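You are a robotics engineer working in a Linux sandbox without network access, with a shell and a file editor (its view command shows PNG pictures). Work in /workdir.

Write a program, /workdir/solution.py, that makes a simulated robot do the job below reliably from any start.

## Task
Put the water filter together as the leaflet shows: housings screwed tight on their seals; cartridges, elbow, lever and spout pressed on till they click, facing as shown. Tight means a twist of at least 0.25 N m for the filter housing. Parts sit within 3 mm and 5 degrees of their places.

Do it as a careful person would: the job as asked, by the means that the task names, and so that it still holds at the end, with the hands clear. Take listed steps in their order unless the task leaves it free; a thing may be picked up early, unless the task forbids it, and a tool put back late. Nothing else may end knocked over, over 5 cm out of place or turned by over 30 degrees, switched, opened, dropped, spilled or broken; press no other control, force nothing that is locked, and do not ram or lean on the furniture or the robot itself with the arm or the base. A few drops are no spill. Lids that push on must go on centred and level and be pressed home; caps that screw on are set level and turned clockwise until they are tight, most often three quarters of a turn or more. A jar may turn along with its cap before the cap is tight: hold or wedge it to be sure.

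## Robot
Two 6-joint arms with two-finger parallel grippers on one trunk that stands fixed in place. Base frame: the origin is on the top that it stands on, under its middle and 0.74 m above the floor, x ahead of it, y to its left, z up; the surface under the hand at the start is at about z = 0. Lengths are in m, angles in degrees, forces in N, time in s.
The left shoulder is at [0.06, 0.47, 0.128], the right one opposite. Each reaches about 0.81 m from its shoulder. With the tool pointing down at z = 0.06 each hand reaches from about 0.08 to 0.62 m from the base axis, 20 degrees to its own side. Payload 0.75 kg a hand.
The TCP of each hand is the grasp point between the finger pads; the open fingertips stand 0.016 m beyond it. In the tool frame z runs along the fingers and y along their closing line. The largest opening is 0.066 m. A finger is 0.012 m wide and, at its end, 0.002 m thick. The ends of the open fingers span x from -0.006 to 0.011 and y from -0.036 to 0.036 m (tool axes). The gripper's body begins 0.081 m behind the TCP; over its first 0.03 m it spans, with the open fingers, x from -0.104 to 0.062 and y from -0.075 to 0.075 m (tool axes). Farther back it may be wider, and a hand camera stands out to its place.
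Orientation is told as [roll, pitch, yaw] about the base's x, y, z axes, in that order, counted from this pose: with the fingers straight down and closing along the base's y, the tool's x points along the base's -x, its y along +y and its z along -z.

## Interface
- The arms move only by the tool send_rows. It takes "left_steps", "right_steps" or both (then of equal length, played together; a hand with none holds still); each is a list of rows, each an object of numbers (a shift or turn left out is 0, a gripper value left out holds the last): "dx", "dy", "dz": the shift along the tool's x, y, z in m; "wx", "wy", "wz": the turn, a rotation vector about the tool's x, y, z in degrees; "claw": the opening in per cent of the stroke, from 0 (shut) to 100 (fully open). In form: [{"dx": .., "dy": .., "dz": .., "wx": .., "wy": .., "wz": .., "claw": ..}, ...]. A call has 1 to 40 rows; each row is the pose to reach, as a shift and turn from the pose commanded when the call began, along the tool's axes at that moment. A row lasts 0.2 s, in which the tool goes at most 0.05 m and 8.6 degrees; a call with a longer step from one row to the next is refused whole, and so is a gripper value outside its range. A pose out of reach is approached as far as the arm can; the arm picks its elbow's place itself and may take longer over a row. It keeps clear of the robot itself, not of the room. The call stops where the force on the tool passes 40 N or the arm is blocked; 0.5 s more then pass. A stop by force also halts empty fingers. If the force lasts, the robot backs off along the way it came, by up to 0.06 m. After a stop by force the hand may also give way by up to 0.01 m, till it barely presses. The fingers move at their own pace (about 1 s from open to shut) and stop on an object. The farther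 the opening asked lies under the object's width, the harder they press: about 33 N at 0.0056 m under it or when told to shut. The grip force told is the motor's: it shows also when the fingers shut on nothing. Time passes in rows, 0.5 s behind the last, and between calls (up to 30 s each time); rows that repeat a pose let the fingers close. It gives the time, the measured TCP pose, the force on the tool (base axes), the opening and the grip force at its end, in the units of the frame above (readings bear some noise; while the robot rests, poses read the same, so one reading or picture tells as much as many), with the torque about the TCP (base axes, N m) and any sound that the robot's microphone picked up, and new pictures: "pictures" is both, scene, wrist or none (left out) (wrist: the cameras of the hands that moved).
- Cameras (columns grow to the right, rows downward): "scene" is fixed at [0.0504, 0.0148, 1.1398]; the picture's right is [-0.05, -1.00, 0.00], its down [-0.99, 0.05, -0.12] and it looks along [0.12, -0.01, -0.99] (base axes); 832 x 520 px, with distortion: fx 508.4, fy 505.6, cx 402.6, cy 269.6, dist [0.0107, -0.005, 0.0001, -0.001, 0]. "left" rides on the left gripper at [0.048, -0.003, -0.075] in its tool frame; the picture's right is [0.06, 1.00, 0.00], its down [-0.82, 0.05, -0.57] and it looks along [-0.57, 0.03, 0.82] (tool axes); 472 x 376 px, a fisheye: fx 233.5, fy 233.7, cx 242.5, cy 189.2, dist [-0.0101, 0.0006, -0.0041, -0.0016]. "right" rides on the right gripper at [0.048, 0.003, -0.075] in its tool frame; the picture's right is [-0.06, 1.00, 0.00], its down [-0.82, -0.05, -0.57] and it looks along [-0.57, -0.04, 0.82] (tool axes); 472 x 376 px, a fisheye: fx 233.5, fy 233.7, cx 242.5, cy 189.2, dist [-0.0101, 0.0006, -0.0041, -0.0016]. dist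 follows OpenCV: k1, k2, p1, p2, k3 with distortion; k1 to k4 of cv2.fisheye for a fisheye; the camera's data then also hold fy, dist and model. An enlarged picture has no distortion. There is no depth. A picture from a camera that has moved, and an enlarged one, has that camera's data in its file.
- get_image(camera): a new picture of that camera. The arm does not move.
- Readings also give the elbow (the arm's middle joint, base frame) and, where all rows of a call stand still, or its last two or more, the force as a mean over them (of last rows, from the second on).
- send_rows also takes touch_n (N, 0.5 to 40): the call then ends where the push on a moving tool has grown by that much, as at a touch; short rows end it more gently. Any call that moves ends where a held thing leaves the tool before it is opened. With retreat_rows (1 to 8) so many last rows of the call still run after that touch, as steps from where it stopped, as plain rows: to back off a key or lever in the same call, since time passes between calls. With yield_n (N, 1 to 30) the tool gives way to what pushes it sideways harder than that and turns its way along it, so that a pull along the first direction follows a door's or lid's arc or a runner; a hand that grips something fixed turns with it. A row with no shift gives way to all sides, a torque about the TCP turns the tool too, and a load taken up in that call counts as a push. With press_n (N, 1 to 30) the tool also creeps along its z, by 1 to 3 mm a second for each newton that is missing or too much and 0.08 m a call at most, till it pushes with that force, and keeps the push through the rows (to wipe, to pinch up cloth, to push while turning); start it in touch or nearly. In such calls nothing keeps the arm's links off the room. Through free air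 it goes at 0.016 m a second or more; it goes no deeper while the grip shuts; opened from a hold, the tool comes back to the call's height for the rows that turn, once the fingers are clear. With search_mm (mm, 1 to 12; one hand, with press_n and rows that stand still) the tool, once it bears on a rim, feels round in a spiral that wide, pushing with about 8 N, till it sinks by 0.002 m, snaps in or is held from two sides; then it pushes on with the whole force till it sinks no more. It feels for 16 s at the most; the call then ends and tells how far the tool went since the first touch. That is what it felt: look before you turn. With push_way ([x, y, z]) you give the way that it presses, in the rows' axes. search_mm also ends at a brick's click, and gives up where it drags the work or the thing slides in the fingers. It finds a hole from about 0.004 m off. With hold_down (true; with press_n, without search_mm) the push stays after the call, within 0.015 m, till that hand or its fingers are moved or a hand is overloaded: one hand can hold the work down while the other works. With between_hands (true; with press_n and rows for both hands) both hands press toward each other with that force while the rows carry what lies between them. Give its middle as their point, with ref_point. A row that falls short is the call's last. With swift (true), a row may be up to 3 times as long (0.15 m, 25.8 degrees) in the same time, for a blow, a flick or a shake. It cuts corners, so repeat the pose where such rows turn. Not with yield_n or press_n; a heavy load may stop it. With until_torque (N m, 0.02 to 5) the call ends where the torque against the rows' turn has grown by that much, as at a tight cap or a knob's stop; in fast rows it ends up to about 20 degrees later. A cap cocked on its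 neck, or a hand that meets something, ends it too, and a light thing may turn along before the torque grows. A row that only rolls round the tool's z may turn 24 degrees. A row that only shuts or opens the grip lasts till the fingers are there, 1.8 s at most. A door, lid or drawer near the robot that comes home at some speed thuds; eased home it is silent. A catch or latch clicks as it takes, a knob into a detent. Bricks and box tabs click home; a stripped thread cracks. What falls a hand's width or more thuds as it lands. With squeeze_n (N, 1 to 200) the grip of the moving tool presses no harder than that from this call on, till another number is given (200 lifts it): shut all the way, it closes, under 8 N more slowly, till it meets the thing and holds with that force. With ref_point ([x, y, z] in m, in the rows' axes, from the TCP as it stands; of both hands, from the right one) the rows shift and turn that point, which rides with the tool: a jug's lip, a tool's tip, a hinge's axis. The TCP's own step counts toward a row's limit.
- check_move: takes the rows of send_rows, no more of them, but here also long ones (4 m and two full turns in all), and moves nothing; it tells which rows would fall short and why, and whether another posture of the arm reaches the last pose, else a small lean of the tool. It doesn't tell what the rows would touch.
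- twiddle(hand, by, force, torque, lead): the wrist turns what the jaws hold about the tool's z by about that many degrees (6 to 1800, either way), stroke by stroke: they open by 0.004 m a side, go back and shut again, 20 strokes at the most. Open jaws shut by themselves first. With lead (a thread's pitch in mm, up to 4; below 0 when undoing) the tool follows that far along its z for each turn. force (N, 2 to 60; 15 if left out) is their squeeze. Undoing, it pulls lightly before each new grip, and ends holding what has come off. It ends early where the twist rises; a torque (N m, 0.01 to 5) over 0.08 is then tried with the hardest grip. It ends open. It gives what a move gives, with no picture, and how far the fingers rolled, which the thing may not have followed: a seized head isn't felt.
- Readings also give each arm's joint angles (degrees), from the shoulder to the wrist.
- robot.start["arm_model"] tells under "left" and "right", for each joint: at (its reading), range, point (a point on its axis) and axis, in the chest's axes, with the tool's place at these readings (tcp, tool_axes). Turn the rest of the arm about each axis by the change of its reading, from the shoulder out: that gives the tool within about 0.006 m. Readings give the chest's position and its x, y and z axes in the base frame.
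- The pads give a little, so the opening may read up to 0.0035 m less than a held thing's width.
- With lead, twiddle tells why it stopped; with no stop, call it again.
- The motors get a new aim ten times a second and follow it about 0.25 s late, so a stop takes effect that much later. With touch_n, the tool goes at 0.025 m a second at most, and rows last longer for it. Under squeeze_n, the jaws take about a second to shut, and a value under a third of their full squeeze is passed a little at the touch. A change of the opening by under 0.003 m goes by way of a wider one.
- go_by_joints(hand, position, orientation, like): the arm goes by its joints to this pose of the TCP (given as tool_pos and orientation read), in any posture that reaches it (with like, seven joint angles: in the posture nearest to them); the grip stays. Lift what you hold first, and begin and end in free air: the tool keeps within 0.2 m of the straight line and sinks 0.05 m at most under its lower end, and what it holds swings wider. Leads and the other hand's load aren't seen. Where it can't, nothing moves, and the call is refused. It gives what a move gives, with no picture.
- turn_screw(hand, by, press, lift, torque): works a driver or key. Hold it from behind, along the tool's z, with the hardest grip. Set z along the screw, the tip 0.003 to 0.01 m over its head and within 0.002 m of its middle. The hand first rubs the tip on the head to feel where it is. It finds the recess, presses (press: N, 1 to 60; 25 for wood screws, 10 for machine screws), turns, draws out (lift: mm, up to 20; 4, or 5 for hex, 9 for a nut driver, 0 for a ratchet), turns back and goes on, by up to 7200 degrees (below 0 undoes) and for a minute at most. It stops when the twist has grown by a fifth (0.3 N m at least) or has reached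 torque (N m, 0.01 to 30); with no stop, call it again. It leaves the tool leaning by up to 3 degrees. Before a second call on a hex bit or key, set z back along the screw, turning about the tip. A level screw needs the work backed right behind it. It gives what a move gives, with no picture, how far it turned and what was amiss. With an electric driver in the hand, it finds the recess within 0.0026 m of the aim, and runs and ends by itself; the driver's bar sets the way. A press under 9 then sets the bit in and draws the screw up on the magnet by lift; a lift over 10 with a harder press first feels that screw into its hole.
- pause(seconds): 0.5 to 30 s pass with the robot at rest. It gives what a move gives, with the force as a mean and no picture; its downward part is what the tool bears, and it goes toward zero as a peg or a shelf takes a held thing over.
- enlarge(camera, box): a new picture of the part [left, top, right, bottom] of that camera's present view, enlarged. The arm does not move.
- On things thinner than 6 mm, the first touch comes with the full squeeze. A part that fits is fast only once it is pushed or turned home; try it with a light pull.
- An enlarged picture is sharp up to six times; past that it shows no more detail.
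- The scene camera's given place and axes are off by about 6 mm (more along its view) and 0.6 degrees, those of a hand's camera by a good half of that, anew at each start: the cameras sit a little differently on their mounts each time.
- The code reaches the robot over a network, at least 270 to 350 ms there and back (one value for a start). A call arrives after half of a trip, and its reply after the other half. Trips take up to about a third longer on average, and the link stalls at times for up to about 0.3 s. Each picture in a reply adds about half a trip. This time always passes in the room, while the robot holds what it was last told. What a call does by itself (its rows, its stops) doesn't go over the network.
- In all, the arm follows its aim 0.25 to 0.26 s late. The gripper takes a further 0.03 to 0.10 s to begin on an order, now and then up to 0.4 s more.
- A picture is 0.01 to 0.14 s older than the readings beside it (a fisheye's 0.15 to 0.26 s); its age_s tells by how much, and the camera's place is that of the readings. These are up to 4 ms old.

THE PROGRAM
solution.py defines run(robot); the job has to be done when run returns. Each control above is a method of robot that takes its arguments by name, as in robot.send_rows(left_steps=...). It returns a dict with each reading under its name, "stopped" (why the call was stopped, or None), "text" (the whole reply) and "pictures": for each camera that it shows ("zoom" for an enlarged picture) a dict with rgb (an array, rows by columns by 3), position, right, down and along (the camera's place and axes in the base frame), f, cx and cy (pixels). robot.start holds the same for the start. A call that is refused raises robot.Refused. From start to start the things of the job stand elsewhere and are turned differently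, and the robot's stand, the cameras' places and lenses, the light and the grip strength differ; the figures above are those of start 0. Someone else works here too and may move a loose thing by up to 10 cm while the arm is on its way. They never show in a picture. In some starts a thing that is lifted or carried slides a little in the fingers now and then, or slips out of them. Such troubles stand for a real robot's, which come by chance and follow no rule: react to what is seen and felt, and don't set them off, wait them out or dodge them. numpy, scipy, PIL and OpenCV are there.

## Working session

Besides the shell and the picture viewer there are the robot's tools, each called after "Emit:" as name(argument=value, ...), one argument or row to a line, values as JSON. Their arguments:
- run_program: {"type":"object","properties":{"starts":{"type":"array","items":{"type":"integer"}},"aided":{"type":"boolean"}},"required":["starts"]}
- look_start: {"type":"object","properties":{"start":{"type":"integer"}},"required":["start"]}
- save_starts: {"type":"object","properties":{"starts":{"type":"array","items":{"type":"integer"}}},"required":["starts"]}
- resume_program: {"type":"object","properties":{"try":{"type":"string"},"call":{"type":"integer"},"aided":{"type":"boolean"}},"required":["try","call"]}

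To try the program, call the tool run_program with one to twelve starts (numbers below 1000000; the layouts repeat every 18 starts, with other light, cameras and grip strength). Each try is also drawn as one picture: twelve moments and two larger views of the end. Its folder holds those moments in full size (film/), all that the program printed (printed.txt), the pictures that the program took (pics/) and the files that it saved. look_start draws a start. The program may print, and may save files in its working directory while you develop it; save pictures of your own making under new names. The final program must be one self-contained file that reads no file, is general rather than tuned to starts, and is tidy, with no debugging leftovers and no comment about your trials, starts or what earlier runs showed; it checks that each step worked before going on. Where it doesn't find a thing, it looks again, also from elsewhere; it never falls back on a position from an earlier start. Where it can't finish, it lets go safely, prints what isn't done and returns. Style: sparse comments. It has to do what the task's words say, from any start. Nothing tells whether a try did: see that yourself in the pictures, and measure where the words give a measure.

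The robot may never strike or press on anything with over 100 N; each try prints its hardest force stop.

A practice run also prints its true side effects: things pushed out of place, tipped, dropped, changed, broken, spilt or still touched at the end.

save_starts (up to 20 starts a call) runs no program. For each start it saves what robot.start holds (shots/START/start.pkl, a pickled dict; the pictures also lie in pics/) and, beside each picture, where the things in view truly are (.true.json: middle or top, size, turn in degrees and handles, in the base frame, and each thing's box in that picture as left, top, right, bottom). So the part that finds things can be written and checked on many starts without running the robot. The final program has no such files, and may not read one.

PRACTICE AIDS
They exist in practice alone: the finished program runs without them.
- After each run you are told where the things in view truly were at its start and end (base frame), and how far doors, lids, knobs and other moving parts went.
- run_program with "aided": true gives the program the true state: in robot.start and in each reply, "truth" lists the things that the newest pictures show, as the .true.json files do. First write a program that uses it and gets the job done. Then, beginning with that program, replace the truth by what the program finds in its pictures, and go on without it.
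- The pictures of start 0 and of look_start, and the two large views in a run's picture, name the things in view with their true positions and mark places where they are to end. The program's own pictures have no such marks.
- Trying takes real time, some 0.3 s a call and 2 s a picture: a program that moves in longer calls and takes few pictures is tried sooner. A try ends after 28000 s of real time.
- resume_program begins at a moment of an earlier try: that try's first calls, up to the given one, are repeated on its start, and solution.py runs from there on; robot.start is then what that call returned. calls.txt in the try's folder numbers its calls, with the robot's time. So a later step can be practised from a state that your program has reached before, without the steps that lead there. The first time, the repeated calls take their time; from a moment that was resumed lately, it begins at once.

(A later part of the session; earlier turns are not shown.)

View /workdir/runs/035_start131/film.png

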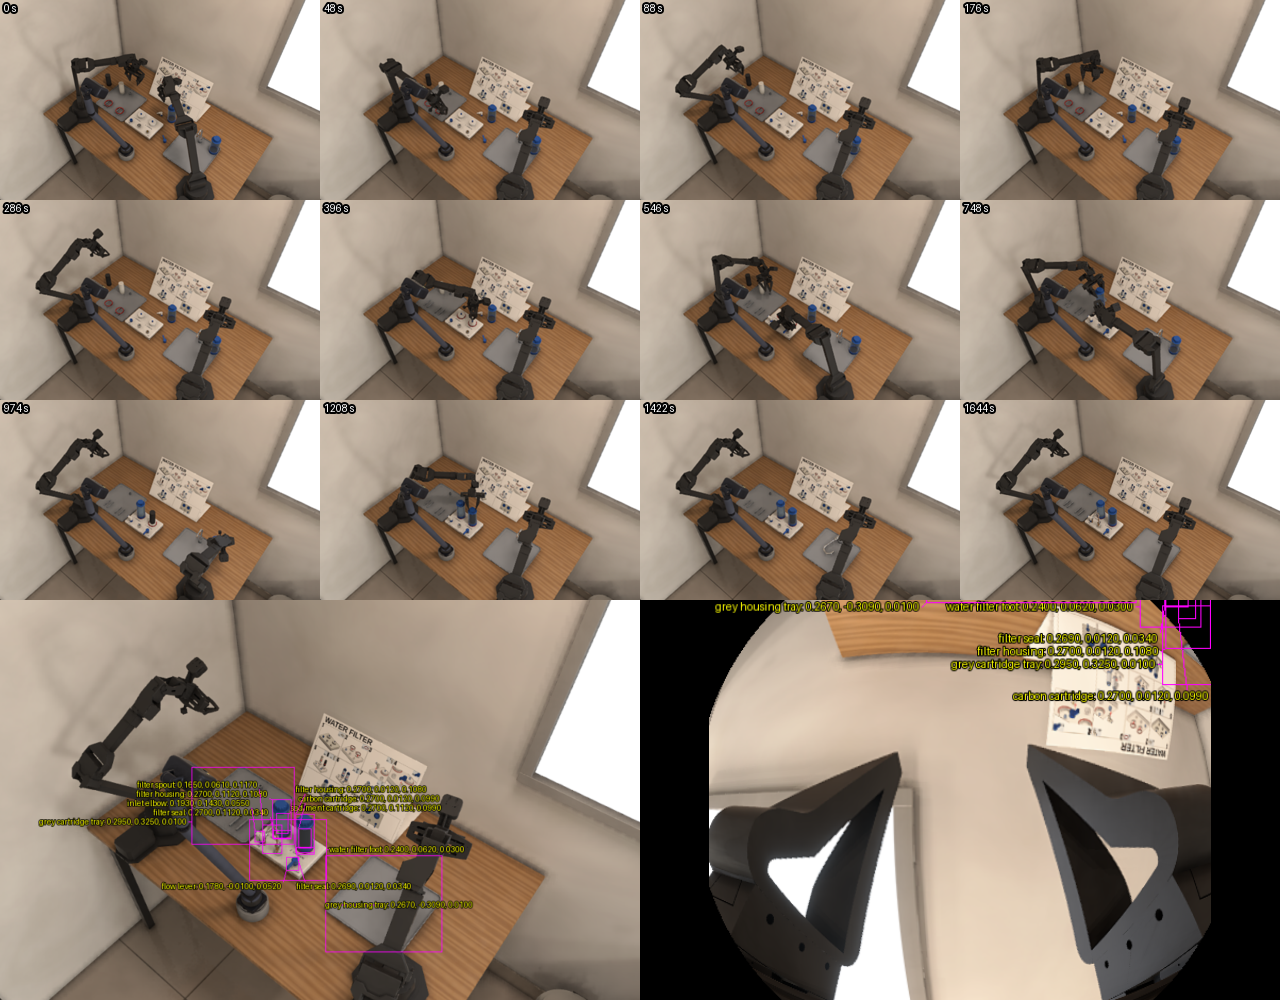

